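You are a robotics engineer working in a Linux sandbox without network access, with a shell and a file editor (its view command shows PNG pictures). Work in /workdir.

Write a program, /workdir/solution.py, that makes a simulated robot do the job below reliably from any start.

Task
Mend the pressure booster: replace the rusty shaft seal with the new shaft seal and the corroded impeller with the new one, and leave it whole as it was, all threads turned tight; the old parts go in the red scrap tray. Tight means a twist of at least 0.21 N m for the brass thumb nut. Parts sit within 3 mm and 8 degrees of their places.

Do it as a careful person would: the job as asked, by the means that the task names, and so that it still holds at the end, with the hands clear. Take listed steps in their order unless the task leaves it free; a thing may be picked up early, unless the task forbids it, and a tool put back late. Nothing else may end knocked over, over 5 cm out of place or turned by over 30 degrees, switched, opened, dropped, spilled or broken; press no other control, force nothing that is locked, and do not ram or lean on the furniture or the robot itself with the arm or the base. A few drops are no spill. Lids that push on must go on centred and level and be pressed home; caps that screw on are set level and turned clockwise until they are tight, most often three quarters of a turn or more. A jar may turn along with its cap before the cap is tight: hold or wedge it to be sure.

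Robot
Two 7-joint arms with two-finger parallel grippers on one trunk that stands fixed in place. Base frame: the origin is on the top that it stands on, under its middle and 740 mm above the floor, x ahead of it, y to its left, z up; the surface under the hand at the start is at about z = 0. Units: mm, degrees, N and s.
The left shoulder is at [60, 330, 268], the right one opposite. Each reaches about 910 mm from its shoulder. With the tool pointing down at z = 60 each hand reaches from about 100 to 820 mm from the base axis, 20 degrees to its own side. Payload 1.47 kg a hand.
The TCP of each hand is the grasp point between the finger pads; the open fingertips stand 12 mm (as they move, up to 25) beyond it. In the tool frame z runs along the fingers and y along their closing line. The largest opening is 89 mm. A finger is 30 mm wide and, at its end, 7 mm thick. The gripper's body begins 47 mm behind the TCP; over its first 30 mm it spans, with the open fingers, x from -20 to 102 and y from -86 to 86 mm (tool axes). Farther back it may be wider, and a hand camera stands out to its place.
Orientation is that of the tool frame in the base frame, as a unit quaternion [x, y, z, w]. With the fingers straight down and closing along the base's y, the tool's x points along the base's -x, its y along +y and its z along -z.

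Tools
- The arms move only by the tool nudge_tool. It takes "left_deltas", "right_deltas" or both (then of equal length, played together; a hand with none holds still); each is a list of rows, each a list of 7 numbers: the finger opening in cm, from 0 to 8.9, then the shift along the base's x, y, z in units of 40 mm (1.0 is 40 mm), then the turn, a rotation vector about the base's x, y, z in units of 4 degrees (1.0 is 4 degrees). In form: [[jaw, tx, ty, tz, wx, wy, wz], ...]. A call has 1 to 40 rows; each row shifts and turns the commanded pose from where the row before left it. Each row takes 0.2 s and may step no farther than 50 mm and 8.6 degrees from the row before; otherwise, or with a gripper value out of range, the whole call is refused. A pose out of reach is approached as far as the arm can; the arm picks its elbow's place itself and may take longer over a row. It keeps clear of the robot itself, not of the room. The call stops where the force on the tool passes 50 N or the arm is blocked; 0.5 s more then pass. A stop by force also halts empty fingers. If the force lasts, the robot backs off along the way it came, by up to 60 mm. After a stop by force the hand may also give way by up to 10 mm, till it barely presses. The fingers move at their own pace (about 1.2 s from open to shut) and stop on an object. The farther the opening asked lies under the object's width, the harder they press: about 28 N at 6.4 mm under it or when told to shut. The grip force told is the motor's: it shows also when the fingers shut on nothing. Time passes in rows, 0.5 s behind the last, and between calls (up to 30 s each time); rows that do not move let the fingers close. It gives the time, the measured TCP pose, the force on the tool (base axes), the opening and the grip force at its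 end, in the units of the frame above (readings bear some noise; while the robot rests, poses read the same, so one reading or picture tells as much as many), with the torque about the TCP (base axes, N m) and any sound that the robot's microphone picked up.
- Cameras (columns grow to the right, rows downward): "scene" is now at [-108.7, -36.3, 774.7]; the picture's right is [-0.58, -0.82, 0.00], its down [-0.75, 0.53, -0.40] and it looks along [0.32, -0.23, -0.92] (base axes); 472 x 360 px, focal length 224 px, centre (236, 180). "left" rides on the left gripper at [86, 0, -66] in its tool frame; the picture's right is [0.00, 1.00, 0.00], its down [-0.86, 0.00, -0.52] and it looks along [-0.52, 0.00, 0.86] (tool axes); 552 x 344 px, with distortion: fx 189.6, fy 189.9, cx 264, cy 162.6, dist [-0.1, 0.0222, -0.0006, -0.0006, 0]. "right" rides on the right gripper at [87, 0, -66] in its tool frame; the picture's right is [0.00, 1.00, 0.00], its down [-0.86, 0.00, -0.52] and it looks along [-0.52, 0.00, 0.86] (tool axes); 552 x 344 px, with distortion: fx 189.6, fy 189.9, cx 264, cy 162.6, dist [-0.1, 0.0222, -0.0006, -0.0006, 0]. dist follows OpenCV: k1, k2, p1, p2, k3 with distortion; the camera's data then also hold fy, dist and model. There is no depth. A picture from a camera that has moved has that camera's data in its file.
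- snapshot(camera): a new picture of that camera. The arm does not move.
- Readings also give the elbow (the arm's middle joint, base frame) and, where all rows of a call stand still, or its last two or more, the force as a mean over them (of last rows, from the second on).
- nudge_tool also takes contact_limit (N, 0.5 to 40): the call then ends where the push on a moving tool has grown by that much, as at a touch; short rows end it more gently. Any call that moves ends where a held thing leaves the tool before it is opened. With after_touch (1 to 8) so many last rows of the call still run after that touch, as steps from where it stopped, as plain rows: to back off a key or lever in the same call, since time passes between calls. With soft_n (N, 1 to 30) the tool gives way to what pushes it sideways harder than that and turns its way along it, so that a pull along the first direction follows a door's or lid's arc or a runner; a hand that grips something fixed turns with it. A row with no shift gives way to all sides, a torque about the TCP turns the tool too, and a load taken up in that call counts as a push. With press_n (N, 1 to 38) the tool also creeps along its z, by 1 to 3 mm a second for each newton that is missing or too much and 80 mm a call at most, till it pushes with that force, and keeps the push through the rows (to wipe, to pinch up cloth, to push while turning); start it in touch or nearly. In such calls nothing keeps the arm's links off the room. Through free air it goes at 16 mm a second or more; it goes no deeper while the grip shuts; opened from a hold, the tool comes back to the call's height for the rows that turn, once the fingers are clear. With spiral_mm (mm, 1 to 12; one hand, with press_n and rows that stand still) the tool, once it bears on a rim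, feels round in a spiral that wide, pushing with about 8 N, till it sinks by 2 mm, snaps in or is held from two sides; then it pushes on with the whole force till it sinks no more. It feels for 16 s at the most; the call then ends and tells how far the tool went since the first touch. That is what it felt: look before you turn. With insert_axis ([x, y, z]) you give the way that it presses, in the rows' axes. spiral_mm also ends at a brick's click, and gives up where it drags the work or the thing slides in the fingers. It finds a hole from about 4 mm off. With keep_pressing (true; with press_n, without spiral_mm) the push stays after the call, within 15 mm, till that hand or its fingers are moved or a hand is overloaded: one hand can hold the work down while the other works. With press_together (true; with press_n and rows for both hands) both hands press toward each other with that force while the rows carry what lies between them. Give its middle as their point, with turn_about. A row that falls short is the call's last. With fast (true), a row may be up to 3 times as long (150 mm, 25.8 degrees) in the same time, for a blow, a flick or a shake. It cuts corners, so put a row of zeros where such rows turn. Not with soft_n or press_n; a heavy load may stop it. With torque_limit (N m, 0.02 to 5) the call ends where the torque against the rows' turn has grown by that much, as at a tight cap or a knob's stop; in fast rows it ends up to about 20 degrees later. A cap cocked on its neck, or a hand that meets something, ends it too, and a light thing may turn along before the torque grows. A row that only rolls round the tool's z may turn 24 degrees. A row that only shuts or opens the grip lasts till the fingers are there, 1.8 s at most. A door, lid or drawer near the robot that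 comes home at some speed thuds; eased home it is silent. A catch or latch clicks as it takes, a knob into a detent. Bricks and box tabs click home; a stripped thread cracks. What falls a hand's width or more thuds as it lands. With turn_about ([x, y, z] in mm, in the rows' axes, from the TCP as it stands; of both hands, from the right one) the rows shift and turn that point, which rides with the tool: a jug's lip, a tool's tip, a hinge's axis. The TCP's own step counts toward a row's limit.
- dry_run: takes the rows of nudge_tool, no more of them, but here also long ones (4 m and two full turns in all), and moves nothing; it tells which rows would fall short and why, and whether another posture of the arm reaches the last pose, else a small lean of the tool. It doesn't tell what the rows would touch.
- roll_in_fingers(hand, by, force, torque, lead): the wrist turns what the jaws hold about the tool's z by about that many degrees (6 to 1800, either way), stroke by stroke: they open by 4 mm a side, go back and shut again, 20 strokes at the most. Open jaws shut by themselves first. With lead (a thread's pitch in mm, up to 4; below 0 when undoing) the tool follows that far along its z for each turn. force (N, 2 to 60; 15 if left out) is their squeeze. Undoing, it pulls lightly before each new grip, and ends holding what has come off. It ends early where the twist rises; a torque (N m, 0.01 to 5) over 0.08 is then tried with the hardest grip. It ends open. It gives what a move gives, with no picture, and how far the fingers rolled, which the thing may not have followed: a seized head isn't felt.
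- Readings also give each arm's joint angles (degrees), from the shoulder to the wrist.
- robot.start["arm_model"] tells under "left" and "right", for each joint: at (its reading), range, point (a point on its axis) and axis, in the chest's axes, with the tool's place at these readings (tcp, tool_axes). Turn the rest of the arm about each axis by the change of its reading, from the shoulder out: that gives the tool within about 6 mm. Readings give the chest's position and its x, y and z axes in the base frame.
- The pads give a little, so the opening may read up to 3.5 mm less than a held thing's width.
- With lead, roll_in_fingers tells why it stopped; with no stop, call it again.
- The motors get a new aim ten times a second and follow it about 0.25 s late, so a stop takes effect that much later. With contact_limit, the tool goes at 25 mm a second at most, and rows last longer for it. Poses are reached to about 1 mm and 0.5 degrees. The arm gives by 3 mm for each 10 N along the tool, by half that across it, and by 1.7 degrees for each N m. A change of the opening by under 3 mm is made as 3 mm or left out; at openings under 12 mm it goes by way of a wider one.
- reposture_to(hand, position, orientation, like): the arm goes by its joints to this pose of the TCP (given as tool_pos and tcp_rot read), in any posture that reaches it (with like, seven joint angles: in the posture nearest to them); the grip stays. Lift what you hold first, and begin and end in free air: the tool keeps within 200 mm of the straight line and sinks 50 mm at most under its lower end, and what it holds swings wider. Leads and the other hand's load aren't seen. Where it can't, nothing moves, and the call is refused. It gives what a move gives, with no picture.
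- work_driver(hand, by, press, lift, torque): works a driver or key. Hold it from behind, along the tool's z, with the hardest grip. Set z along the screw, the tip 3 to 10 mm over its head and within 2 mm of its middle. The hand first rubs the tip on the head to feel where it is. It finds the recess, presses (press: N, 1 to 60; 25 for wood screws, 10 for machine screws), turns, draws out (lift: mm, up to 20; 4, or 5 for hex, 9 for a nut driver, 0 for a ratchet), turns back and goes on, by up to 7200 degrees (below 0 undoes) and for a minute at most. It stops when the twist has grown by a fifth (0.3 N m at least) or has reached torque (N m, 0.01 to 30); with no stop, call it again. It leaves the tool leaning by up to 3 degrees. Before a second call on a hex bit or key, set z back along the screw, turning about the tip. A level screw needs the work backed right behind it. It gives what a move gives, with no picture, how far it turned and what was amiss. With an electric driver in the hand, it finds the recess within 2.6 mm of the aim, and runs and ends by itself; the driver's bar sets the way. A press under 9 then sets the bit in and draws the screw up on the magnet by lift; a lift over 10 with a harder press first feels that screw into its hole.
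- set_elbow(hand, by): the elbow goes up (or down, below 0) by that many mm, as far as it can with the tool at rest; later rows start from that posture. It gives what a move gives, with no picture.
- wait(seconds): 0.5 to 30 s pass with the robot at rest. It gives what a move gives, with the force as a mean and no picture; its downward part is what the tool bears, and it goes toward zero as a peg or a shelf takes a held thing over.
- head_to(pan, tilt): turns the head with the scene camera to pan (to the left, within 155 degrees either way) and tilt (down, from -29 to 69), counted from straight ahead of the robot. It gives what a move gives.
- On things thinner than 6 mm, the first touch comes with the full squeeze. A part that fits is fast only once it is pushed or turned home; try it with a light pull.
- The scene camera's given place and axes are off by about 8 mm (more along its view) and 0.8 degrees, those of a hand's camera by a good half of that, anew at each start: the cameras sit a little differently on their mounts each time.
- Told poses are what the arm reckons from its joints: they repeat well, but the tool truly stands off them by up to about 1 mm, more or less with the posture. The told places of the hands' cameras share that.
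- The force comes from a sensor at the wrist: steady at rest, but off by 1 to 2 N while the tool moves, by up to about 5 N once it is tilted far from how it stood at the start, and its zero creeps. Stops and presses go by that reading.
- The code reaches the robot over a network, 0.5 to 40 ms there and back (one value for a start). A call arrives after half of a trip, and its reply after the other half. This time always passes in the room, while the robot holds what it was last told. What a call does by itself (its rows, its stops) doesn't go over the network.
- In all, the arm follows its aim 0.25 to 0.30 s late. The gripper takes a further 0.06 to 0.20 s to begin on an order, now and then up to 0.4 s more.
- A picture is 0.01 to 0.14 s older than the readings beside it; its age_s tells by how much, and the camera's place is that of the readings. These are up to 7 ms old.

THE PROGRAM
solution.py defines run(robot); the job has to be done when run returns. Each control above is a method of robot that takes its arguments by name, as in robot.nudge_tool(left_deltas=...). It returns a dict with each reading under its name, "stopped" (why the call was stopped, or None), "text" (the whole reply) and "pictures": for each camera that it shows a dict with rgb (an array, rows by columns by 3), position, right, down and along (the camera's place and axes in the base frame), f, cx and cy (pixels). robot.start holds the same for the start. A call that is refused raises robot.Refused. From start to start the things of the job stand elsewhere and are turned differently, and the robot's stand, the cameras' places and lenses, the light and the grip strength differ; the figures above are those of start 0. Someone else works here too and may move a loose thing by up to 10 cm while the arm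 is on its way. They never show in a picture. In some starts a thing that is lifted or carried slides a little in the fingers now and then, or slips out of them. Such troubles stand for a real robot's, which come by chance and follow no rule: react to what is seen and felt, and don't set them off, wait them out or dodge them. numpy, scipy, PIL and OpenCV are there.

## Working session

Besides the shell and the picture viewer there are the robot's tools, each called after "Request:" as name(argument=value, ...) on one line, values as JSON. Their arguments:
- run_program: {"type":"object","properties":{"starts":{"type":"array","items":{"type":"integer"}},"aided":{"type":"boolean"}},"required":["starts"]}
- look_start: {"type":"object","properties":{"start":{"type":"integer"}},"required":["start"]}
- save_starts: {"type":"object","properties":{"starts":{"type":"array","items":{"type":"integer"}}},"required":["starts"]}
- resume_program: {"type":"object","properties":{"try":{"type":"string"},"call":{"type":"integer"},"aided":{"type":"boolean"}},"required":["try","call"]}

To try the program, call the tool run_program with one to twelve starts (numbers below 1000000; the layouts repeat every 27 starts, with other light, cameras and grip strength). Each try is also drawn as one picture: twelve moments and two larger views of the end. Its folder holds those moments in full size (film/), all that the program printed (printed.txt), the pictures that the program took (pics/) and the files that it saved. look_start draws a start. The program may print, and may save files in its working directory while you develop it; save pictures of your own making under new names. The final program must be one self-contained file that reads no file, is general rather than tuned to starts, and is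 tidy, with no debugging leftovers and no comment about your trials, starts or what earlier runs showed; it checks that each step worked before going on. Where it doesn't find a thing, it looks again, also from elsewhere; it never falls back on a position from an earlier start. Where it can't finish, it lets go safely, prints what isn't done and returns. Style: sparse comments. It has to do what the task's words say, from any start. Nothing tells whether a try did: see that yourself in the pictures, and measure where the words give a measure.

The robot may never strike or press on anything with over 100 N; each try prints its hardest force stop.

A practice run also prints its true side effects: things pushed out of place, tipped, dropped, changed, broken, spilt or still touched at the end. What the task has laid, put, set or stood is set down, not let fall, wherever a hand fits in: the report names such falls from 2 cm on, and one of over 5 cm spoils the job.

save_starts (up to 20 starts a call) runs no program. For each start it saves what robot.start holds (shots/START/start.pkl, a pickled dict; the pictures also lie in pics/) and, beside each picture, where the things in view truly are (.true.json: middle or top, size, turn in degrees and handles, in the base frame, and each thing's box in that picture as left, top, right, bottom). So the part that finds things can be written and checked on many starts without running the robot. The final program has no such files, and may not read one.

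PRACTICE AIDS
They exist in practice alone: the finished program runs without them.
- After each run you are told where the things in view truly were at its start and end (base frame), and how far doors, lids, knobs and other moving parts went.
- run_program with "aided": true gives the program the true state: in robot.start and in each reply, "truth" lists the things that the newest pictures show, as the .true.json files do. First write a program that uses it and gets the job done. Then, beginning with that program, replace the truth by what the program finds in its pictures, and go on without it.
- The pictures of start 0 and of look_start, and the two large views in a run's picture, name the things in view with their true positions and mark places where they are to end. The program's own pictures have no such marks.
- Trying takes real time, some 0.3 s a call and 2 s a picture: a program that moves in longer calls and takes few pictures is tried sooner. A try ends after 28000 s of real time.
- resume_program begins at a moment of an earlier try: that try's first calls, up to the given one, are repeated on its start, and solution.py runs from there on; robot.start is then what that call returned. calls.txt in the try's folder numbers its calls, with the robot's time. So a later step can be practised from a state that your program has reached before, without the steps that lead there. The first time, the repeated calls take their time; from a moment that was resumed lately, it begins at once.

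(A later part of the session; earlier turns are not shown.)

```bash
cd /workdir; ls; wc -l src/*; cat src/a_head.py src/b_arm.py
```

```text
at
build.sh
dev
exp
lg
log.txt
mont.py
pics
runs
shots
solution.py
src
start0
summ.py
v
   68 src/a_head.py
   77 src/b_arm.py
  135 src/c_room.py
  118 src/d_view.py
  166 src/e_shapes.py
  130 src/f_driver.py
  298 src/g_bench.py
  453 src/h_job.py
 1445 total
"""Mends the pressure booster: strips it, scraps the old impeller and seal, fits the new ones and closes it again."""
import re
from collections import namedtuple
from contextlib import suppress
from itertools import chain, product

import cv2
import numpy as np
from scipy import ndimage
from scipy.optimize import least_squares
from scipy.spatial import cKDTree
from scipy.spatial.transform import Rotation

UP = np.array([0.0, 0.0, 1.0])


class Failed(Exception):
    """A step did not work."""


class Lost(Failed):
    """A part is not where it should be."""

    def __init__(self, message, part):
        super().__init__(message)
        part.lost = True


class Slipped(Lost):
    """A part has fallen out of the fingers."""


def wrap(angle, period=360):
    return (angle + period / 2) % period - period / 2


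def direction(angle):
    a = np.radians(angle)
    return np.stack([np.cos(a), np.sin(a)], -1)


def bearing(v):
    return np.degrees(np.arctan2(v[..., 1], v[..., 0]))


def length(v):
    return np.linalg.norm(v, axis=-1)


def turned(xy, angle):
    c, s = np.moveaxis(direction(angle), -1, 0)
    return np.stack([c * xy[..., 0] - s * xy[..., 1], s * xy[..., 0] + c * xy[..., 1]], -1)


def at_height(xy, z):
    return np.concatenate([xy[..., :2], np.broadcast_to(z, xy.shape[:-1])[..., None]], -1)


def grid(*axes):
    return np.stack(np.meshgrid(*axes, indexing='ij'), -1).astype(float)


def placed(points, pose):
    """`points` of a thing that stands at each pose (x, y, z, turn)."""
    pose = np.expand_dims(pose, tuple(range(-points.ndim, -1)))
    return at_height(turned(points, pose[..., 3]) + pose[..., :2], points[..., 2] + pose[..., 2])


# ---- The arms: kinematics and room needed ----

SIDE = {'left': 1, 'right': -1}
JOINTS = np.array([[0, 0, 268], [0, 0, 268], [0, 0, 561], [52.5, 0, 561], [-25, 0, 903.5], [-25, 0, 903.5],
                   [-101, 0, 1000.5]])
TCP = np.array([-101, 0, 1150.3])
CAMERA = np.array([86, 0, -66])
JOINT_RANGE = np.array([[-170, -110, -170, 25, -170, -90, -168], [170, 110, 170, 177, 170, 170, 168]])
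PINCH = 19.0  # parts are held this far beyond the TCP, near the ends of the pads


def foot(hand):
    return np.array([60.0, 330.0 * SIDE[hand]])


def attitude(heading, lean=0, cant=0):
    """Fingers down, the camera toward `heading`; the wrist leans toward the camera by `lean`, sideways by `cant`."""
    return Rotation.from_euler('ZYX', np.stack(np.broadcast_arrays(heading + 180, 180 - lean, cant), -1), degrees=True)


def link_frames(hand, q):
    rot, shift, frames = np.eye(3)[None], at_height(foot(hand), 0)[None], []
    for i, point in enumerate(JOINTS):
        axis = np.array([0, 1, 0] if i % 2 else [0, 0, -SIDE[hand]])
        step = Rotation.from_rotvec(np.outer(q[:, i], axis), degrees=True).as_matrix()
        shift, rot = shift + rot @ point - rot @ step @ point, rot @ step
        frames.append((rot, shift, rot @ axis))
    return frames, rot @ TCP + shift, rot * [-1, -1, 1]


def postures(hand, poses, start=None):
    """Joint angles that bring the hand to each pose, and whether they do.

    The elbow stands upright, or where it drifts on the straight way from the posture `start`."""
    tcp, axes = poses.tcp.reshape(-1, 3), poses.rot.as_matrix().reshape(-1, 3, 3)
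    outward = bearing(tcp[:, :2] - 200 * axes[:, :2, 2] - foot(hand))
    q = np.tile([0.0, -5, 0, 115, 0, 70, 0], (len(tcp), 1))
    q[:, 0], q[:, 6] = -SIDE[hand] * outward, SIDE[hand] * wrap(bearing(axes[:, :, 0]) - outward)
    free, shares = [0, 1, 3, 4, 5, 6], np.ones(10)
    if start is not None:
        q[:], free, shares = start, np.arange(7), 1 / np.r_[20:0:-1, 1, 1, 1]
    for share in shares:
        frames, tip, tool = link_frames(hand, q)
        error = np.c_[(tcp - tip) / 1000, Rotation.from_matrix(axes @ tool.transpose(0, 2, 1)).as_rotvec()]
        rates = np.stack([np.c_[np.cross(a, tip - r @ p - s) / 1000, a] for (r, s, a), p in zip(frames, JOINTS)], 1)
        rates, aim = rates[:, free], error * np.repeat([1, share], 3)
        step = np.linalg.solve(rates @ rates.transpose(0, 2, 1) + 1e-5 * np.eye(len(free)), rates @ aim[..., None])
        q[:, free] += np.degrees(step[..., 0]).clip(-25, 25)
    return q, (length(error) < 1e-3) & (q > JOINT_RANGE[0]).all(1) & (q < JOINT_RANGE[1]).all(1)


LINK_BALLS = {  # x, y toward the other arm, z, radius, with all joints at zero
    1: [[0, 72, 268, 50], [0, 72, 330, 48], [0, 60, 375, 48], [0, 0, 400, 48]],
    2: [[0, 0, 455, 46], [5, 5, 500, 48], [10, 55, 520, 48], [52, 62, 561, 50], [52, 0, 561, 48]],
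    3: [[52, -62, 561, 48], [10, -60, 605, 46], [-25, -40, 640, 46], [-25, 0, 680, 44], [-25, 0, 740, 42]],
    4: [[-25, 0, 800, 46], [-25, 0, 850, 58], [-25, 0, 903, 58]],
    5: [[-101, 0, 880, 46], [-101, 0, 930, 45], [-101, 0, 980, 42]]}


def hand_balls(opening):
    finger = [[9, 4, 18, 6], [-9, 4, 18, 6], [8, 5, 5, 8], [-8, 5, 5, 8], [0, 6, -14, 16], [0, 18, -38, 17],
              [0, 35, -45, 12], [0, 27, -62, 15]]
    housing = [[10, 37, -58, 14], [-10, 37, -58, 14], [0, 30, -75, 24], [0, 19, -100, 34], [0, 12, -135, 39]]
    half = np.vstack([np.add(finger, [0, opening / 2, 0, 0]), housing])
    middle = [[0, 0, -68, 24], [-32, 0, -92, 23], [55, 0, -100, 13], [90, 0, -75, 23]]
    return np.vstack([half, half * [1, -1, 1, 1], middle])


def balls(hand, q, opening):
    """Centres, for each posture, and radii of balls that cover an arm."""
    frames, tcp, tool = link_frames(hand, q)
    groups = [(*frames[i][:2], np.array(b) * [1, -SIDE[hand], 1, 1]) for i, b in LINK_BALLS.items()]
    groups.append((tool, tcp, hand_balls(opening)))
    centres = [b[:, :3] @ rot.transpose(0, 2, 1) + shift[:, None] for rot, shift, b in groups]
    return np.concatenate(centres, 1), np.concatenate([b[:, 3] for *_, b in groups])
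```

```bash
cd /workdir; cat src/h_job.py
```

```text
# ---- The job ----

TIPPING = np.array([18, -2, -22, -42, -62])  # the hand's leans while it tips a part over
TIGHT = 0.21  # N m


def arc(middle, start, end):
    """Poses from one turn to another about a stud, along its thread."""
    turns = np.linspace(start, end, int(abs(end - start) / (15 if middle.lean else 23)) + 2)[1:]
    return [Pose(middle.point + PITCH * turn / 360 * UP, middle.heading + turn, middle.lean) for turn in turns]


class Job:
    def __init__(self, robot):
        self.bench = Bench(robot)

    @property
    def arm(self):
        return self.bench.arm

    def costs(self, part, pose, turns, leans):
        holds = grid(turns, leans)
        grasps = part.grasp(pose, *holds.reshape(-1, 2).T)
        others = self.bench.obstacles(part, pose)
        return self.arm.room.awkwardness(grasps, part.opening, others, lift_from(pose)).reshape(holds.shape[:2])

    def approach(self, part, goals, period, leans, limit=np.inf):
        """Hovers over the part in a hold that also suits one of the goals, where it may be turned by `period`."""
        grips = part.grips
        if period:
            there = [self.costs(part, goal, grips + by, leans) for goal in goals for by in range(0, 360, period)]
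        else:
            there = [self.costs(part, goal, TURNS[::2], leans).min(0) for goal in goals]
        here = self.costs(part, part.pose, grips, leans) + part.on_side * np.abs(wrap(grips, 90))[:, None]
        cost = np.where(here < limit, here + np.min(there, 0), np.inf)
        for _ in range(6):
            if np.isinf(cost.min()):
                break
            i, j = np.unravel_index(cost.argmin(), cost.shape)
            part.hold = grips[i], leans[j]
            if self.arm.hover(part.grasp(part.pose, *part.hold), lift_from(part.pose)):
                return True
            cost[np.abs(wrap(grips - grips[i])) <= 10, j] = np.inf
        return False

    def pick(self, part, goals, period=0, leans=LEANS, limit=np.inf):
        """Takes the part up; tells whether there is a hold that suits the goals."""
        arm, bench = self.arm, self.bench
        for _ in range(5):
            arm.rise()
            arm.move(part.opening)
            if not goals or not self.approach(part, goals, period, leans, limit):
                return False
            planned, lift = part.grasp(part.pose, *part.hold), lift_from(part.pose)
            arm.descend(planned.raised(lift).backed_to(planned.point[2] + max(55, lift)))
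            if not (part.is_at(bench.pump) or part.lying or bench.see(part, [arm.look()], part.pose, 130)):
                raise Lost(f'the {part.name} is not where it was', part)
            turn = min(part.grips, key=lambda grip: abs(wrap(part.pose[3] + grip - planned.heading)))
            grasp = part.grasp(part.pose, turn, planned.lean)
            if length(grasp.point - planned.point) > 8 or abs(wrap(grasp.heading - planned.heading)) > 12:
                continue
            part.hold = turn, planned.lean
            arm.settle(grasp.backed_to(part.pose[2] + part.kind.height + 15))
            if arm.move(grasp, step=4, contact_limit=5) and arm.pose.point[2] > grasp.point[2] + 3:
                raise Lost(f'the fingers met something at the {part.name}', part)
            self.grip(part)
            arm.move(arm.pose.raised(lift or 8), step=4)
            arm.rise()
            return True
        raise Lost(f'the {part.name} is not where it was', part)

    def grip(self, part):
        arm, width = self.arm, part.kind.width
        if part.lying:  # the fingers square it up
            part.hold = 90 * round(part.hold[0] / 90) * part.on_side, part.hold[1]
            width = part.kind.height if part.hold[0] % 180 else width
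        squeeze = 8 if part.kind is SEALS and part.on_pump else 4.5  # a seal sits tight on its shaft
        arm.move(width - squeeze, width - squeeze)
        if not arm.is_gripping or arm['finger_gap'] > part.kind.width + 5:
            raise Lost(f'the fingers did not get the {part.name}', part)
        arm.held = part

    def release(self, part, pose):
        self.arm.held, part.pose = None, pose
        self.arm.move(part.opening)

    def fetch(self, part, goals, period=0, leans=LEANS):
        """Like pick, by way of a free spot where no easy hold suits both places."""
        if not self.pick(part, goals, period, leans, limit=42):
            self.put_aside(part)
            if not self.pick(part, goals, period, leans):
                raise Failed(f'there is no room for the hand with the {part.name}')

    def draw_out(self, part):
        """Drags a part out of a tight place under the shut fingertips, if they can get at it."""
        arm, others, ways = self.arm, self.bench.obstacles(part, part.pose), self.bench.ways_out(part)
        angles = grid(TURNS[::2], (-50, -35, -20, 0, 20, 35), (-50, -25, 0, 25, 50)).reshape(-1, 3).T
        corners = at_height(np.sign(angles[1:].T) * [15, 5], 6)
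        top = part.pose[:3] + (part.kind.width if part.on_side else part.kind.height) * UP
        poses = Pose(top - attitude(*angles).apply(corners), *angles)
        room = arm.room.clearance(poses, 0, others)
        i, j = grid(np.argsort(-room)[:80], range(len(ways))).reshape(-1, 2).astype(int).T
        poses = poses.take(i)
        room = np.minimum(room[i], arm.room.clearance(poses.shifted(ways[j]), 0, others))
        cost = np.where(room > 5, np.hypot(poses.lean, poses.cant) / 10 + j - 2 * np.minimum(room, 15), np.inf)
        arm.move(0)
        for _ in range(8):
            start, way = poses.take(cost.argmin()), ways[j[cost.argmin()]]
            if np.isfinite(cost.min()) and arm.hover(start) and arm.can_go(start, start.shifted(way)):
                arm.descend(start.backed_to(start.point[2] + 20))
                if arm.touch(start) or arm.touch(start.raised(-8)):
                    part.lost = True
                    arm.drag(way, 4)
                return self.bench.seek(part)
            cost[poses.is_like(start)] = np.inf

    def take_up(self, part):
        """Takes the part in a hold that suits the free spots, and gives these."""
        places = self.bench.free_spots(part)
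        if not self.pick(part, places):
            raise Lost(f'there is no room for the hand at the {part.name}', part)
        return places

    def put_aside(self, part):
        self.set_down(part, self.take_up(part))

    def carry(self, part, goals, period=0):
        """Hovers over the handiest goal; gives the part's pose and the hand's pose there."""
        turn, lean = part.hold
        turns = np.arange(0, 360, period or 10)
        cost = np.array([self.costs(part, goal, turn + turns, [lean])[:, 0] + 2 * i for i, goal in enumerate(goals)])
        for _ in range(10):
            if not np.isfinite(cost).any():
                break
            i, j = np.unravel_index(cost.argmin(), cost.shape)
            pose = goals[i] + [0, 0, 0, turns[j]]
            if self.arm.hover(part.grasp(pose, turn, lean), lift_from(pose)):
                return pose, part.grasp(pose, turn, lean)
            cost[i] += np.where(np.abs(wrap(turns - turns[j])) <= 10, np.inf, 15)
        raise Failed(f'there is no room to put the {part.name}')

    def in_hand(self, part, view):
        """The pose that the held part should have and the one that it has."""
        hand, shape = self.arm.pose, part.shapes[-1]
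        nominal = np.r_[hand.point - part.grasp(np.zeros(4), *part.hold).point, hand.heading - part.hold[0]]
        turns = np.arange(-12, 13) if part.kind is CASINGS else [0]
        poses = nominal + grid([0], [0], np.arange(-16, 4, 0.5), turns).reshape(-1, 4)
        pose = poses[likeness([view], shape._replace(spots=shape.spots[:1]), poses).argmax()]
        return nominal, pose + snap_to_edges(view, lambda c: placed(shape.edges, pose + c), [0.5, 0.5, 3, 3])

    def slide(self, part):
        """How far the held part has sunk and turned in the fingers."""
        if part.lying:
            return 0, 0
        nominal, pose = self.in_hand(part, self.arm.look())
        return nominal[2] - pose[2], (pose[3] - nominal[3]) * (part.kind is CASINGS)

    def holds_inverted(self, part):
        view = self.arm.look()
        return part.kind.is_inverted(view, self.in_hand(part, view)[1])

    def set_down(self, part, places, period=0):
        arm = self.arm
        pose, grasp = self.carry(part, places, period)
        sunk, lift = max(0, self.slide(part)[0]), lift_from(pose)
        arm.move(grasp.raised(lift).backed_to(grasp.point[2] + sunk + 45))
        met = arm.move(grasp.raised(sunk + max(lift, 8)), grasp.raised(sunk + 8), step=5, contact_limit=5)
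        if not (met or arm.touch(grasp.raised(-5))) or arm.pose.point[2] > grasp.point[2] + sunk + 12:
            self.bench.bare[length(self.bench.cells - pose[:3]) < 20] = False
            raise Failed(f'the {part.name} did not come down on its place')
        self.release(part, pose)
        arm.rise(lift)

    def tipping_place(self, part):
        """A free spot for the held part, turned the way along which the hand has room to lean right over."""
        arm, others, choices = self.arm, self.bench.loose(part), []
        for spot in self.bench.free_spots(part, 150, 35):
            headings = bearing(spot[:2] - foot(arm.hand)) + np.arange(-135, 136, 15)
            turns, leans = grid(headings, TIPPING).reshape(-1, 2).T
            gaps = arm.room.turning_room(reaching(spot[:3], turns, TIPPING[0]).raised(8), turns, leans, part.opening, others)
            choices += zip(gaps.reshape(len(headings), -1).min(1), spot + np.outer(headings, [0, 0, 0, 1]))
        choices.sort(key=lambda choice: length((choice[1] - part.pose)[:2]) / 100 - min(choice[0], 16))
        for gap, place in choices:
            grasp = reaching(place[:3], place[3], TIPPING[0])
            over = grasp.raised(8)._replace(lean=TIPPING[-1])
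            if (gap > 7 and all(arm.room.clearance(pose, part.opening, others) > 7 for pose in (grasp, part.grasp(place, *part.hold)))
                    and arm.hover(grasp) and arm.can_go(grasp.raised(20), over.raised(20), over)):
                return place
        raise Failed(f'there is no room to stand the {part.name} up')

    def tip_over(self, part):
        """Rolls an inverted nut or seal onto its side, or a lying part onto its underside."""
        arm, heading, kind = self.arm, part.pose[3], part.kind
        height = 13 if part.on_side else kind.height - (2 if part.lying else 10)
        tip = at_height(part.pose[:2] + 3 * direction(heading), np.clip(height - 10, 0, 3))
        grasp = reaching(tip, heading, TIPPING[0], kind.width)
        arm.descend(grasp.raised(30))
        arm.touch(grasp)
        part.hold = 0, TIPPING[0]
        self.grip(part)
        over = Pose(at_height(part.pose, kind.radius - 6), heading, TIPPING[-1])
        over = over.shifted((over.rot * grasp.rot.inv()).apply(arm.pose.point - at_height(part.pose, height)))
        arm.move(arm.pose.raised(kind.radius + 6), over.raised(25), turn=4)
        arm.touch(over)
        if kind is CAPSIZED_IMPELLERS:  # its rim stays on the bench, so it swings on between the fingers
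            arm.drag(at_height(-21 * direction(heading), 0), 10)
        self.release(part, part.pose)
        part.lying = not part.lying
        arm.move(over.raised(45), grasp.raised(kind.radius + 26))

    def fetch_upright(self, part, goal, period, leans):
        """Like fetch; a part that has fallen over is first stood up."""
        for _ in range(4):
            if part.lying:
                self.take_up(part)
            else:
                self.fetch(part, [goal], period, leans)
                if not (part.strayed and part.kind.is_inverted and self.holds_inverted(part)):
                    return
            self.set_down(part, [self.tipping_place(part)], 360)
            if self.arm.hover(reaching(part.pose[:3], part.pose[3], TIPPING[0])):
                for _ in range(1 if part.lying else 2):
                    self.tip_over(part)
        raise Lost(f'the {part.name} does not stand the right way up', part)

    def insert(self, part, grasp, depth, force):
        """Lowers the held part over its shaft or studs, whose tips are `depth` over where it is to rest."""
        arm = self.arm
        for harder in (1, 1.25, 1.5):
            arm.move(grasp.raised(depth + 30))
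            sunk, twisted = self.slide(part)
            aim = grasp._replace(heading=grasp.heading - twisted)
            arm.settle(aim.raised(depth + max(sunk, 0) + 8), step=10)
            arm.touch(aim._replace(point=at_height(arm.pose.point, aim.point[2] + min(sunk, 0) - 6)))
            if arm.pose.point[2] > aim.point[2] + 2:
                arm.move(0)
                arm.press(harder * force, spiral_mm=4)
            if arm.pose.point[2] < aim.point[2] + max(sunk, 0) + 4:
                return
            arm.move(aim.raised(depth + 8), step=5)
        raise Failed(f'the {part.name} did not go on')

    def press_home(self, part, force=0, lean=0):
        """Feels with the fingertips whether the part's top is as low as it belongs, and presses it down if not."""
        arm, top = self.arm, part.pose[:3] + part.kind.height * UP
        over = reaching(top - at_height(5 * np.sign(lean) * direction(arm.pose.heading), 0), arm.pose.heading, lean)
        arm.move(arm.pose.raised(top[2] + 22 - arm.pose.point[2]))
        arm.move(over.raised(14), 14)
        arm.touch(over.raised(-4))
        if force and arm.pose.point[2] > over.point[2] + 1.3:
            arm.move(*[arm.opening] * 12, press_n=force)
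        proud = arm.pose.point[2] - over.point[2]
        arm.rise(20)
        if abs(proud) > 2.8:
            raise Lost(f'the top of the {part.name} is {proud:.0f} mm off its height', part)

    def scrap(self, part):
        bench = self.bench
        if part.on_pump or not bench.in_tray(part.pose):
            self.fetch(part, bench.tray_spots(part))
            self.carry(part, bench.tray_spots(part))
            bench.find_tray()
            self.set_down(part, bench.tray_spots(part))
            bench.find_tray()
            if not bench.in_tray(part.pose):
                raise Lost(f'the {part.name} is not in the scrap tray', part)

    def fit(self, part, seat, tip, force):
        period = part.shapes[-1].period
        self.fetch_upright(part, seat, period, (0, 10))
        pose, grasp = self.carry(part, [seat], period)
        self.insert(part, grasp, tip - seat[2], force)
        self.release(part, pose)
        self.press_home(part, 1.4 * force)

    def strokes(self, nut, stud):
        """Ways to turn a nut, the best first: the hand's pose in mid stroke and the stroke's angle."""
        headings = bearing(stud[:2] - foot(self.arm.hand)) + np.arange(-135, 136, 5)
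        pipe = drum(self.bench.pump[:2], 8, 170, CASING_SEAT + CASINGS.height)
        ways = []
        for lean in LEANS[:4]:
            room = self.arm.room.clearance(nut.grasp(stud, headings, np.full(len(headings), lean)), 36, [pipe], 25)
            for free in ndimage.find_objects(ndimage.label(room > 7)[0]):
                ways.append((nut.grasp(stud, headings[free].mean(), lean), np.ptp(headings[free])))
        ways = sorted((way for way in ways if way[1] >= 45), key=lambda way: 3 * way[0].lean - way[1])
        if not ways:
            raise Failed('there is no room to turn a nut')
        return ways

    def reach_stud(self, ways):
        """Hovers over a stud and gives the widest stroke there that the arm can make."""
        arm = self.arm

        def farthest(middle, turn):
            turns, spare = np.arange(turn, 0, -5 * np.sign(turn)), (5 + 10 * arm.shortfalls) * np.sign(turn)
            for short in turns[arm.room.turning_room(middle, middle.heading + turns, middle.lean, 36) > 6]:
                if arm.can_go(middle.raised(30), middle, *arc(middle, 0, short + spare)):
                    return short
            return 0
        for middle, angle in ways:
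            if arm.hover(middle, 30):
                ends = farthest(middle, -angle / 2), farthest(middle, angle / 2)
                if np.ptp(ends) >= 45:
                    return middle._replace(heading=middle.heading + np.mean(ends)), np.ptp(ends)
        raise Failed('there is no room to turn a nut')

    def swivel(self, middle, to, *then):
        self.arm.move(*arc(middle, wrap(self.arm.pose.heading - middle.heading), to), *then, turn=24, fast=True)

    def stroke(self, middle, angle):
        """Turns back, grips, turns by `angle` along the thread and lets go."""
        self.swivel(middle, -angle / 2, 18, *arc(middle, -angle / 2, angle / 2), 18, 36)

    def feel_nut(self, middle, angle):
        """How far off its supposed place a nut is: each grip draws the hand onto its middle."""
        across, off = [], []
        for turn in np.array([1, -1]) * min(45, angle / 2):
            self.swivel(middle, turn, 0, 0)
            across.append(direction(self.arm.pose.heading + 90))
            off.append(across[-1] @ (self.arm.pose.point - middle.point)[:2])
            self.arm.move(36)
        return np.linalg.lstsq(np.vstack([across, 0.3 * np.eye(2)]), off + [0, 0], rcond=None)[0]

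    def unscrew(self, nut, stud):
        arm = self.arm
        arm.move(36)
        middle, angle = self.reach_stud(self.strokes(nut, stud))
        arm.settle(middle.raised(30))
        arm.move(middle, step=8)
        off = self.feel_nut(middle, angle)
        self.bench.correct(stud, off)
        middle, done = middle.shifted(at_height(off, 0)), 0
        for needed in 360 * THREAD / PITCH + np.array([90, 450, 1200, 2400]):
            while done < needed:
                here = middle.raised(min(THREAD, PITCH * (done + angle / 2) / 360))
                self.stroke(here, angle)
                done += angle
            self.swivel(here, 0)
            self.grip(nut)
            if not arm.touch(arm.pose.raised(14), 9):
                nut.hold = here.heading, here.lean
                arm.rise(16)
                return self.set_down(nut, self.bench.free_spots(nut))
            self.release(nut, stud)
        raise Failed('a nut does not come off')

    def take_off(self, part):
        studs = [stud for stud in self.bench.studs if part.kind is NUTS and part.is_at(stud)]
        if studs:
            self.unscrew(part, *studs)
        elif part.on_pump or self.bench.in_tray(part.pose):
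            self.put_aside(part)

    def tighten(self, middle, angle):
        """A slow stroke with the hardest grip; tells whether the nut held against enough twist."""
        arm, twist = self.arm, 0
        self.swivel(middle, angle / 2, 0, 0)
        if arm.move(*arc(middle, angle / 2, -angle / 2), turn=4, torque_limit=0.12):
            for _ in range(20):
                if twist > 1.45 * TIGHT or wrap(arm.pose.heading - middle.heading) < -angle / 2:
                    break
                arm.move(Pose(arm.pose.point, arm.pose.heading - 2.5, middle.lean), 0, 0)
                twist = max(twist, arm['torque'][2])
        arm.move(36)
        return twist > 1.2 * TIGHT

    def screw_on(self, nut, stud):
        arm, ways = self.arm, self.strokes(nut, stud)[:1]
        self.take_off(nut)
        self.fetch_upright(nut, stud, 0, [ways[0][0].lean])
        middle, angle = self.reach_stud(ways)
        self.insert(nut, middle.raised(THREAD), STUD_TOP - NUT_SEAT - THREAD, 5)
        self.release(nut, stud)
        arm.move(36)
        left = 360 * THREAD / PITCH
        while left > 65:
            by = min(angle, left - 45)
            self.stroke(middle.raised(PITCH * (left - by / 2) / 360), -by)
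            left -= by
        if not any(self.tighten(middle, angle) for _ in range(int(1500 / angle))):
            raise Failed('a nut does not get tight')
        self.swivel(middle, 0)
        self.press_home(nut, lean=middle.lean)

    def let_go(self):
        """Sets down whatever is held and lifts the hand clear."""
        arm = self.arm
        at_pump = CASING_SEAT < arm.pose.point[2] < 230
        if arm.held:
            arm.rise(60 * at_pump, contact_limit=30)
            self.set_down(arm.held, self.bench.free_spots(arm.held))
        else:
            arm.move(np.clip(arm['finger_gap'] + 8 * arm.is_gripping, 36, 89))
            arm.rise(20 * at_pump, contact_limit=20)

    def recover(self, stuck):
        self.let_go()
        for part in self.bench.parts:
            if part.lost:
                self.bench.seek(part)
                if stuck and not part.on_pump:
                    self.draw_out(part)

    def attempt(self, name, step, *arguments):
        troubles, repeats = [], 0
        while len(troubles) < 16 and repeats < 4:
            try:
                if troubles and self.arm:
                    self.recover(stuck=repeats > 0)
                step(*arguments)
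                return True
            except Failed as failure:
                print(f'While {name}: {failure}.')
                repeats = 0 if isinstance(failure, Slipped) else troubles.count(str(failure))
                troubles.append(str(failure))
        return False

    def give_up(self):
        arm = self.arm
        with suppress(Failed):
            self.let_go()
        with suppress(Failed):
            if arm.held:
                arm.move(arm.pose.raised(-TRAVEL_Z), step=5, contact_limit=3)
                self.release(arm.held, arm.held.pose)
            self.let_go()
            arm.park()

    def steps(self):
        bench = self.bench
        yield 'looking round', bench.survey
        for nut in bench.nuts:
            yield 'taking the nuts off', self.take_off, nut
        yield 'taking the casing off', self.take_off, bench.casing
        yield 'scrapping the corroded impeller', self.scrap, bench.old_impeller
        yield 'scrapping the rusty seal', self.scrap, bench.old_seal
        yield 'fitting the new seal', self.fit, bench.new_seal, bench.seat(SEAL_SEAT), SHAFT_TOP, 25
        yield 'fitting the new impeller', self.fit, bench.new_impeller, bench.seat(IMPELLER_SEAT), SHAFT_TOP, 10
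        yield 'putting the casing back', self.fit, bench.casing, bench.seat(CASING_SEAT), STUD_TOP, 8
        for nut, stud in zip(bench.nuts, bench.studs):
            yield 'screwing the nuts on', self.screw_on, nut, stud
        yield 'clearing the hand away', self.arm.park


def run(robot):
    job = Job(robot)
    for name, *step in job.steps():
        if not job.attempt(name, *step):
            if job.arm:
                job.give_up()
            print(f'Not done: {name} and all that follows it.')
            return
    print('The pressure booster is mended.')
```

```bash
cd /workdir; cat src/c_room.py src/d_view.py src/f_driver.py
```

```text
TRAVEL_Z = 350.0
LEAFLET_SLOPE = np.array([np.sin(np.radians(30)), 0, np.cos(np.radians(30))])
STUDS = 62 * direction(np.array([0, 117, -117]))  # the pump's x runs from its axis away from its side outlet
WORK_ZONE = np.array([[-700, -675], [455, 675]])
SET_DOWN_ZONE = np.array([[-140, -600], [390, 600]])


class Pose(namedtuple('Pose', 'point heading lean cant', defaults=[0, 0])):
    """Where the hand's pinch point is and how the hand stands."""

    @property
    def rot(self):
        return attitude(self.heading, self.lean, self.cant)

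    @property
    def tcp(self):
        return self.point - self.rot.apply(PINCH * UP)

    def take(self, index):
        return Pose(*(field[index] if np.ndim(field) else field for field in self))

    def shifted(self, by):
        return self._replace(point=self.point + by)

    def raised(self, by):
        return self.shifted(by * UP)

    def is_like(self, other):
        near = length((self.point - other.point)[..., :2]) < 40
        return near & (np.abs(wrap(self.heading - other.heading)) < 25) & (np.abs(self.lean - other.lean) < 12)

    def backed_to(self, z):
        """Drawn back toward the wrist, but never by more than 25 degrees off the vertical."""
        rise, back = z - self.point[..., 2], self.rot.apply(-UP)
        slope = back[..., :2] / np.maximum(back[..., 2], length(back[..., :2]) / np.tan(np.radians(25)))[..., None]
        return self.shifted(at_height(rise[..., None] * slope, rise))


def reaching(tip, heading, lean, opening=0):
    """The pose over tip's x and y in which the fingers' lowest corner is at tip's z."""
    beyond = 5.5 - 0.22 * max(opening - 40, 0)  # the fingers draw back as they open
    drop = direction(np.abs(lean)) @ [beyond, 15]
    return Pose(tip + np.multiply.outer(drop, UP), heading, lean)


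def span(low, high):
    return np.linspace(low, high, int((high - low) / 8) + 2)


def drum(centre, radius, low, high):
    rim = direction(span(0, 7 * radius) * 360 / (7 * radius))
    return np.vstack([at_height(centre + radius * rim, z) for z in span(low, high)]
                     + [at_height(centre + r * rim, high) for r in span(0, radius)])


def sphere(centre, radius):
    z = np.linspace(-1, 1, int(radius ** 2 / 15))
    return centre + radius * at_height(np.sqrt(1 - z * z)[:, None] * direction(137.5 * np.arange(len(z))), z)


def block(low, high):
    return grid(*map(span, low, high)).reshape(-1, 3)


class Room:
    """What the working arm has to keep clear of, as clouds of points."""

    def __init__(self, hand, pump, other_arm):
        self.hand, self.pump, self.shunned = hand, pump, []
        mast = drum((0, 0), 36, 100, 700)
        mast[:, 0] += 6 - 0.264 * mast[:, 2]
        self.tall = [mast, drum((-170, 0), 120, 700, 850)]
        self.tall += [sphere(centre, radius + 22) for centre, radius in zip(other_arm[0][0], other_arm[1])]
        self.fixed = self.tall + [drum((0, 0), 48, 0, 50), block((-105, -26, 90), (81, 26, 112))]
        for x, y in map(foot, SIDE):
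            self.fixed += [drum((x, y), 66, 0, 320), block((x - 100, y - 25, 10), (x - 50, y + 25, 60))]
        flange = drum((0, 0), 75, 104, 112)
        body = [block((-80, -80, 10), (80, 80, 10)), drum((0, 0), 60, 10, 95), flange[length(flange[:, :2]) > 60]]
        self.fixed.append(placed(np.vstack(body + [drum(stud, 3, 112, 180) for stud in STUDS]), pump))

    def inside(self, zone, points):
        local = turned(points[..., :2] - self.pump[:2], -self.pump[3])
        return np.minimum(local - zone[0], zone[1] - local).min(-1)

    def nearest(self, points, others):
        tree = cKDTree(np.vstack([*self.fixed, *others]), balanced_tree=False, compact_nodes=False)
        return tree.query(points, distance_upper_bound=90)[0]

    def hides(self, point, poses, others):
        """Whether something stands between a point and the hand's camera in each pose."""
        eyes = poses.tcp + poses.rot.apply(CAMERA)
        return self.nearest(np.linspace(point, eyes, 40)[3:], others).min(0) < 9

    def gaps(self, q, reached, opening, others=()):
        """The least room round the arm in each posture; below zero where it is not reached."""
        centres, radii = balls(self.hand, q, opening)
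        things = self.nearest(centres, others)
        things[:, :len(LINK_BALLS[1])] = np.inf  # the shoulder sits on the arm's own foot
        bench = np.where(radii > 17, centres[..., 2], np.inf)  # only the fingers may come near it
        room = (np.min([self.inside(WORK_ZONE, centres), things, bench], 0) - radii).min(1)
        return np.where(reached, room, -1)

    def clearance(self, poses, opening, others, lift=0):
        """The least room on the way down to each of these poses."""
        clear = poses.raised(lift)
        way = [poses] + [clear.backed_to(np.minimum(clear.point[..., 2] + rise, TRAVEL_Z))
                         for rise in (12, 30, 55, 85, 130, 200, 400)]
        angles = np.tile(np.reshape(np.broadcast_arrays(*poses[1:]), (3, -1)), len(way))
        q, reached = postures(self.hand, Pose(np.vstack([p.point for p in way]), *angles))
        room = self.gaps(q, reached, opening, others).reshape(len(way), -1).min(0)
        return np.where(np.any([poses.is_like(pose) for pose in self.shunned], 0), -1, room)

    def turning_room(self, pose, headings, leans, opening, others=()):
        """The room that is left once the hand has turned on the spot from a pose to each of these attitudes."""
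        start = postures(self.hand, pose)[0]
        return self.gaps(*postures(self.hand, Pose(pose.point, headings, leans), start), opening, others)

    def swing_is_free(self, start, end, load):
        """Whether the straight way between two postures keeps well clear of all, or as clear as its ends do."""
        way, tall = np.linspace(start, end, 40), cKDTree(np.vstack(self.tall))
        centres, radii = balls(self.hand, way, 89)
        things = tall.query(centres, distance_upper_bound=200)[0]
        room = (np.minimum(things, self.inside(WORK_ZONE, centres) + 25) - radii)[:, len(LINK_BALLS[1]):]
        if load:  # it also stays over the bench
            middle = link_frames(self.hand, way)[1] - (PINCH + load.kind.tips) * UP
            room = np.c_[room, tall.query(middle)[0] - load.kind.radius, self.inside(SET_DOWN_ZONE, middle) + 20]
        return (room > np.minimum(room[[0, -1]].min(0) - 8, 50)).all()

    def awkwardness(self, poses, opening, others, lift=0):
        room = self.clearance(poses, opening, others, lift)
        wrist = np.abs(wrap(poses.heading - bearing(poses.point[:, :2] - foot(self.hand))))
        cost = np.maximum(0, 25 - room) ** 2 / 10 + np.abs(poses.lean) + np.maximum(wrist / 30, wrist - 130)
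        return np.where(room > 0, cost, np.inf)


# ---- Seeing ----

COLOURS = {  # ranges of log(R/G) and log(G/B), the picture's colour cast taken out
    'brass': (-0.12, 0.55, 0.3, 9), 'blue': (-9, -0.2, -0.6, -0.08), 'red': (0.6, 9, -0.3, 0.25),
    'green': (-9, -0.15, 0.0, 0.5), 'rust': (0.2, 0.9, 0.05, 0.7), 'steel': (-0.12, 0.12, -0.2, 0.12)}


class View:
    """A picture and its camera. `mount` corrects the camera's told place (mm) and axes (degrees)."""

    def __init__(self, picture, mount=np.zeros(6)):
        self.picture, self.masks = picture, {}
        self.remount(mount)
        self.rgb = cv2.GaussianBlur(np.float32(picture['rgb']), (0, 0), 0.7)
        self.level = np.log(self.rgb + 12)
        tint = -np.diff(self.level, axis=2)
        self.tint = tint - np.median(tint[length(tint) < 0.3], axis=0)
        gx, gy = (cv2.Scharr(self.level, -1, *order, scale=1 / 32) for order in ((1, 0), (0, 1)))
        self.slope = np.sqrt((gx * gx + gy * gy).mean(2))
        doubled = np.dstack([(gx * gx - gy * gy).mean(2), (2 * gx * gy).mean(2)])
        self.grain = doubled / (self.slope ** 2 + 0.025 ** 2)[..., None]

    def remount(self, mount):
        told = np.array([self.picture[key] for key in ('right', 'down', 'along')]).T
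        self.eye = self.picture['position'] + told @ mount[:3]
        self.axes = told @ Rotation.from_rotvec(mount[3:], degrees=True).as_matrix()

    def project(self, points):
        p = self.picture
        local = np.float32((points - self.eye) @ self.axes)
        x, y = np.moveaxis((local[..., :2] / np.maximum(local[..., 2:], 1)).clip(-3, 3), -1, 0)
        k1, k2, p1, p2, k3 = np.float32(p.get('dist', np.zeros(5)))
        rr = x * x + y * y
        gain = 1 + rr * (k1 + rr * (k2 + rr * k3)) + 2 * (p1 * y + p2 * x)
        return np.stack([(x * gain + p2 * rr) * p['f'] + p['cx'], (y * gain + p1 * rr) * p.get('fy', p['f']) + p['cy']], -1)

    def colour(self, name):
        if name not in self.masks:
            if name.startswith('not '):
                mask = 1 - self.colour(name[4:])
            elif name == 'bluish':
                mask = ((-self.tint.sum(2) - 0.1) / 0.12).clip(0, 1)
            elif name == 'dark':
                grey = self.level.mean(2)
                mask = ((cv2.GaussianBlur(grey, (0, 0), 9) - grey) / 0.4).clip(0, 1)
            else:
                mask = ((self.tint > COLOURS[name][::2]) & (self.tint < COLOURS[name][1::2])).all(2)
            self.masks[name] = np.float32(mask)
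        return self.masks[name]

    def read(self, image, points, outside=0):
        return sample(image, self.project(points), outside)


def sample(image, pixels, outside=0):
    flat = np.float32(pixels).reshape(-1, 2)
    packed = np.resize(flat, (len(flat) // 4096 + 1, 4096, 2))
    values = cv2.remap(np.float32(image), packed, None, cv2.INTER_LINEAR, borderValue=(outside,) * 4)
    return values.reshape(-1, *image.shape[2:])[:len(flat)].reshape(pixels.shape[:-1] + image.shape[2:])


def ring(radius, z, centre=(0, 0), n=20):
    """Edge pieces, as pairs of close points, round a level circle."""
    return at_height(centre + radius * direction(np.arange(n)[:, None] * 360 / n + [-2, 2]), z)


def outline(corners, n=5):
    corners = np.array(corners, float)
    share = ((np.arange(n)[:, None] + [0.95, 1.05]) / (n + 1))[..., None]
    return np.concatenate([a + share * (b - a) for a, b in zip(corners, np.roll(corners, -1, 0))])


def oblong(x, y, z, n=5):
    return outline([[x, y, z], [-x, y, z], [-x, -y, z], [x, -y, z]], n)


def pieces(view, edges):
    ends = view.project(edges)
    run = ends[..., 1, :] - ends[..., 0, :]
    return ends.mean(-2), run[..., ::-1] * np.float32([1, -1]) / (length(run)[..., None] + 1e-9)


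def agreement(view, edges):
    """How well the picture's edges run along these edge pieces, from -1 to 1."""
    middle, normal = pieces(view, edges)
    grain, nx, ny = sample(view.grain, middle), normal[..., 0], normal[..., 1]
    return (grain[..., 0] * (nx * nx - ny * ny) + grain[..., 1] * 2 * nx * ny).mean(-1)


def snap_to_edges(view, edges_for, spread, reach=2.5):
    """The small change of some parameters that lays `edges_for(change)` on the picture's nearest edges."""
    change, offsets = np.zeros(len(spread)), np.linspace(-reach, reach, 21)
    for _ in range(3):
        middle, normal = pieces(view, edges_for(change))
        across = middle[:, None] + offsets[:, None] * normal[:, None]
        step = length(sample(view.rgb, across + 0.7 * normal[:, None]) - sample(view.rgb, across - 0.7 * normal[:, None]))
        peak = step.max(1) + 1e-6
        share = (step / peak[:, None]) ** 12 + 1e-9
        found = middle + normal * (share @ offsets / share.sum(1))[:, None]
        weight = np.minimum(1, peak / 20) * (np.maximum(step[:, 0], step[:, -1]) < 0.97 * peak)

        def misfit(c):
            return np.r_[weight * ((pieces(view, edges_for(c))[0] - found) * normal).sum(1), 0.5 * c / spread]
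        change = solve(misfit, change)
    return change


def solve(misfit, start):
    def slopes(x):
        return np.stack([(misfit(x + d) - misfit(x - d)) / 0.1 for d in 0.05 * np.eye(len(x))], 1)
    return least_squares(misfit, start, slopes, loss='soft_l1', f_scale=0.4, xtol=1e-4, ftol=1e-4).x


def around(pose, reach, step, turns=(0,)):
    span = np.arange(-reach, reach + step / 2, step)
    return pose + grid(span, span, [0], turns).reshape(-1, 4)


# ---- Moving one arm ----

class Arm:
    def __init__(self, robot, hand):
        self.robot, self.hand, self.reply = robot, hand, robot.start
        self.opening = float(self['finger_gap'])
        self.mount, self.shortfalls = np.zeros(6), 0
        self.room = self.held = None

    def __getitem__(self, reading):
        return np.array(self.reply[f'{self.hand}_{reading}'], float)

    @property
    def pose(self):
        x, y, z = Rotation.from_quat(self['tcp_rot']).as_matrix().T
        return Pose(self['tool_pos'] + PINCH * z, bearing(x), *np.degrees([np.arcsin(-x[2]), np.arctan2(-y[2], -z[2])]))

    @property
    def travel_z(self):
        return self.held.kind.carried_at if self.held else TRAVEL_Z

    @property
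    def is_gripping(self):
        return self['finger_gap'] > max(self.opening + 1.7, 10)

    def rows(self, way, step, turn):
        """Rows along a list of poses and finger openings, each with the index of the one it leads to."""
        tcp, rot, opening, rows = self['tool_pos'], Rotation.from_quat(self['tcp_rot']), self.opening, []
        for index, stop in enumerate(way):
            if not isinstance(stop, Pose):
                opening = stop
                rows.append((index, [opening / 10, 0, 0, 0, 0, 0, 0]))
                continue
            shift, spin = stop.tcp - tcp, (stop.rot * rot.inv()).as_rotvec(degrees=True)
            n = int(max(length(shift) / step, length(spin) / turn)) + 1
            rows += [(index, [opening / 10, *(shift / n / 40).tolist(), *(spin / n / 4).tolist()])] * n
            tcp, rot = stop.tcp, stop.rot
        return rows

    def move(self, *way, step=30, turn=8, **limits):
        """Goes through poses and finger openings; tells whether one of the given limits ended it."""
        while way:
            indices, rows = zip(*self.rows(way, step, turn))
            self.reply = self.robot.nudge_tool(**{self.hand + '_deltas': list(rows[:40])}, **limits)
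            self.check_hold()
            stopped, done = self.reply['stopped'], min(40, len(rows))
            self.opening = 10 * rows[done - 1][0]
            if stopped and 'left the tool' in stopped:  # nothing is held: the fingers came off what they touched
                done = int(re.search(r'\d+', stopped).group()) - 1
            elif stopped and limits.keys() - {'fast'}:
                return True
            elif stopped:
                raise Failed('the arm was stopped on its way')
            elif 'out of reach' in self.reply['text']:
                self.shortfalls += 1
                raise Failed('the arm fell short')
            way = way[indices[done]:] if done < len(rows) else ()
        return False

    def check_hold(self):
        part = self.held
        if part and not self.is_gripping:
            self.held, part.pose = None, np.r_[self.pose.point[:2], 0, 0]
            raise Slipped(f'the {part.name} slipped out of the fingers', part)

    def can_go(self, *way):
        rows = [row for _, row in self.rows(way, 60, 25)]
        return 'would fall short' not in self.robot.dry_run(**{self.hand + '_deltas': rows})['text']

    def settle(self, pose, **how):
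        self.move(pose, **how)
        if length(self.pose.point - pose.point) > 0.7:
            self.move(pose)

    def descend(self, pose):
        """Goes slowly to a pose; backs off from whatever it meets, and shuns that pose from then on."""
        start = self.pose
        if self.move(pose, step=10, contact_limit=10):
            self.room.shunned.append(pose)
            self.move(start)
            raise Failed('the hand met something on its way down')

    def touch(self, pose, force=3):
        return self.move(pose, step=1.5, contact_limit=force)

    def press(self, force, **how):
        self.move(*[self.opening] * 3, press_n=force, insert_axis=[0, 0, -1], **how)

    def drag(self, shift, force):
        self.move(self.pose.shifted(shift), step=1.5, press_n=force, insert_axis=[0, 0, -1])

    def rise(self, lift=0, **limits):
        clear = self.pose.raised(lift)
        way = [clear] * bool(lift) + [clear.backed_to(self.travel_z)] * bool(clear.point[2] < self.travel_z - 10)
        if self.move(*way, **limits):
            raise Failed('the hand met something on its way up')

    def swing_to(self, pose):
        try:
            self.reply = self.robot.reposture_to(hand=self.hand, position=pose.tcp.tolist(),
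                                                 orientation=pose.rot.as_quat().tolist(),
                                                 like=postures(self.hand, pose)[0][0].tolist())
        except self.robot.Refused:
            return False
        self.check_hold()
        if self.reply['stopped']:
            raise Failed('the arm was stopped on its way')
        return True

    def travel(self, pose):
        """Swings to a pose, with the hand drawn in if something is in the way."""
        end = postures(self.hand, pose)[0][0]
        if self.room and not self.room.swing_is_free(self['joint angles'], end, self.held):
            for outward in -SIDE[self.hand] * np.array([self['joint angles'][0], end[0]]):
                self.swing_to(Pose(at_height(foot(self.hand) + 195 * direction(outward), TRAVEL_Z), outward))
        return self.swing_to(pose)

    def hover(self, pose, lift=0):
        """Goes high over a pose; tells whether the way down to it is open."""
        self.rise()
        return self.travel(pose.raised(lift).backed_to(self.travel_z)) and self.can_go(pose.raised(lift), pose)

    def park(self):
        self.rise()
        self.travel(Pose(at_height(foot(self.hand) + [330, 0], 480), -90 * SIDE[self.hand]))

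    def look(self):
        return View(self.robot.snapshot(camera=self.hand)['pictures'][self.hand], self.mount)
```

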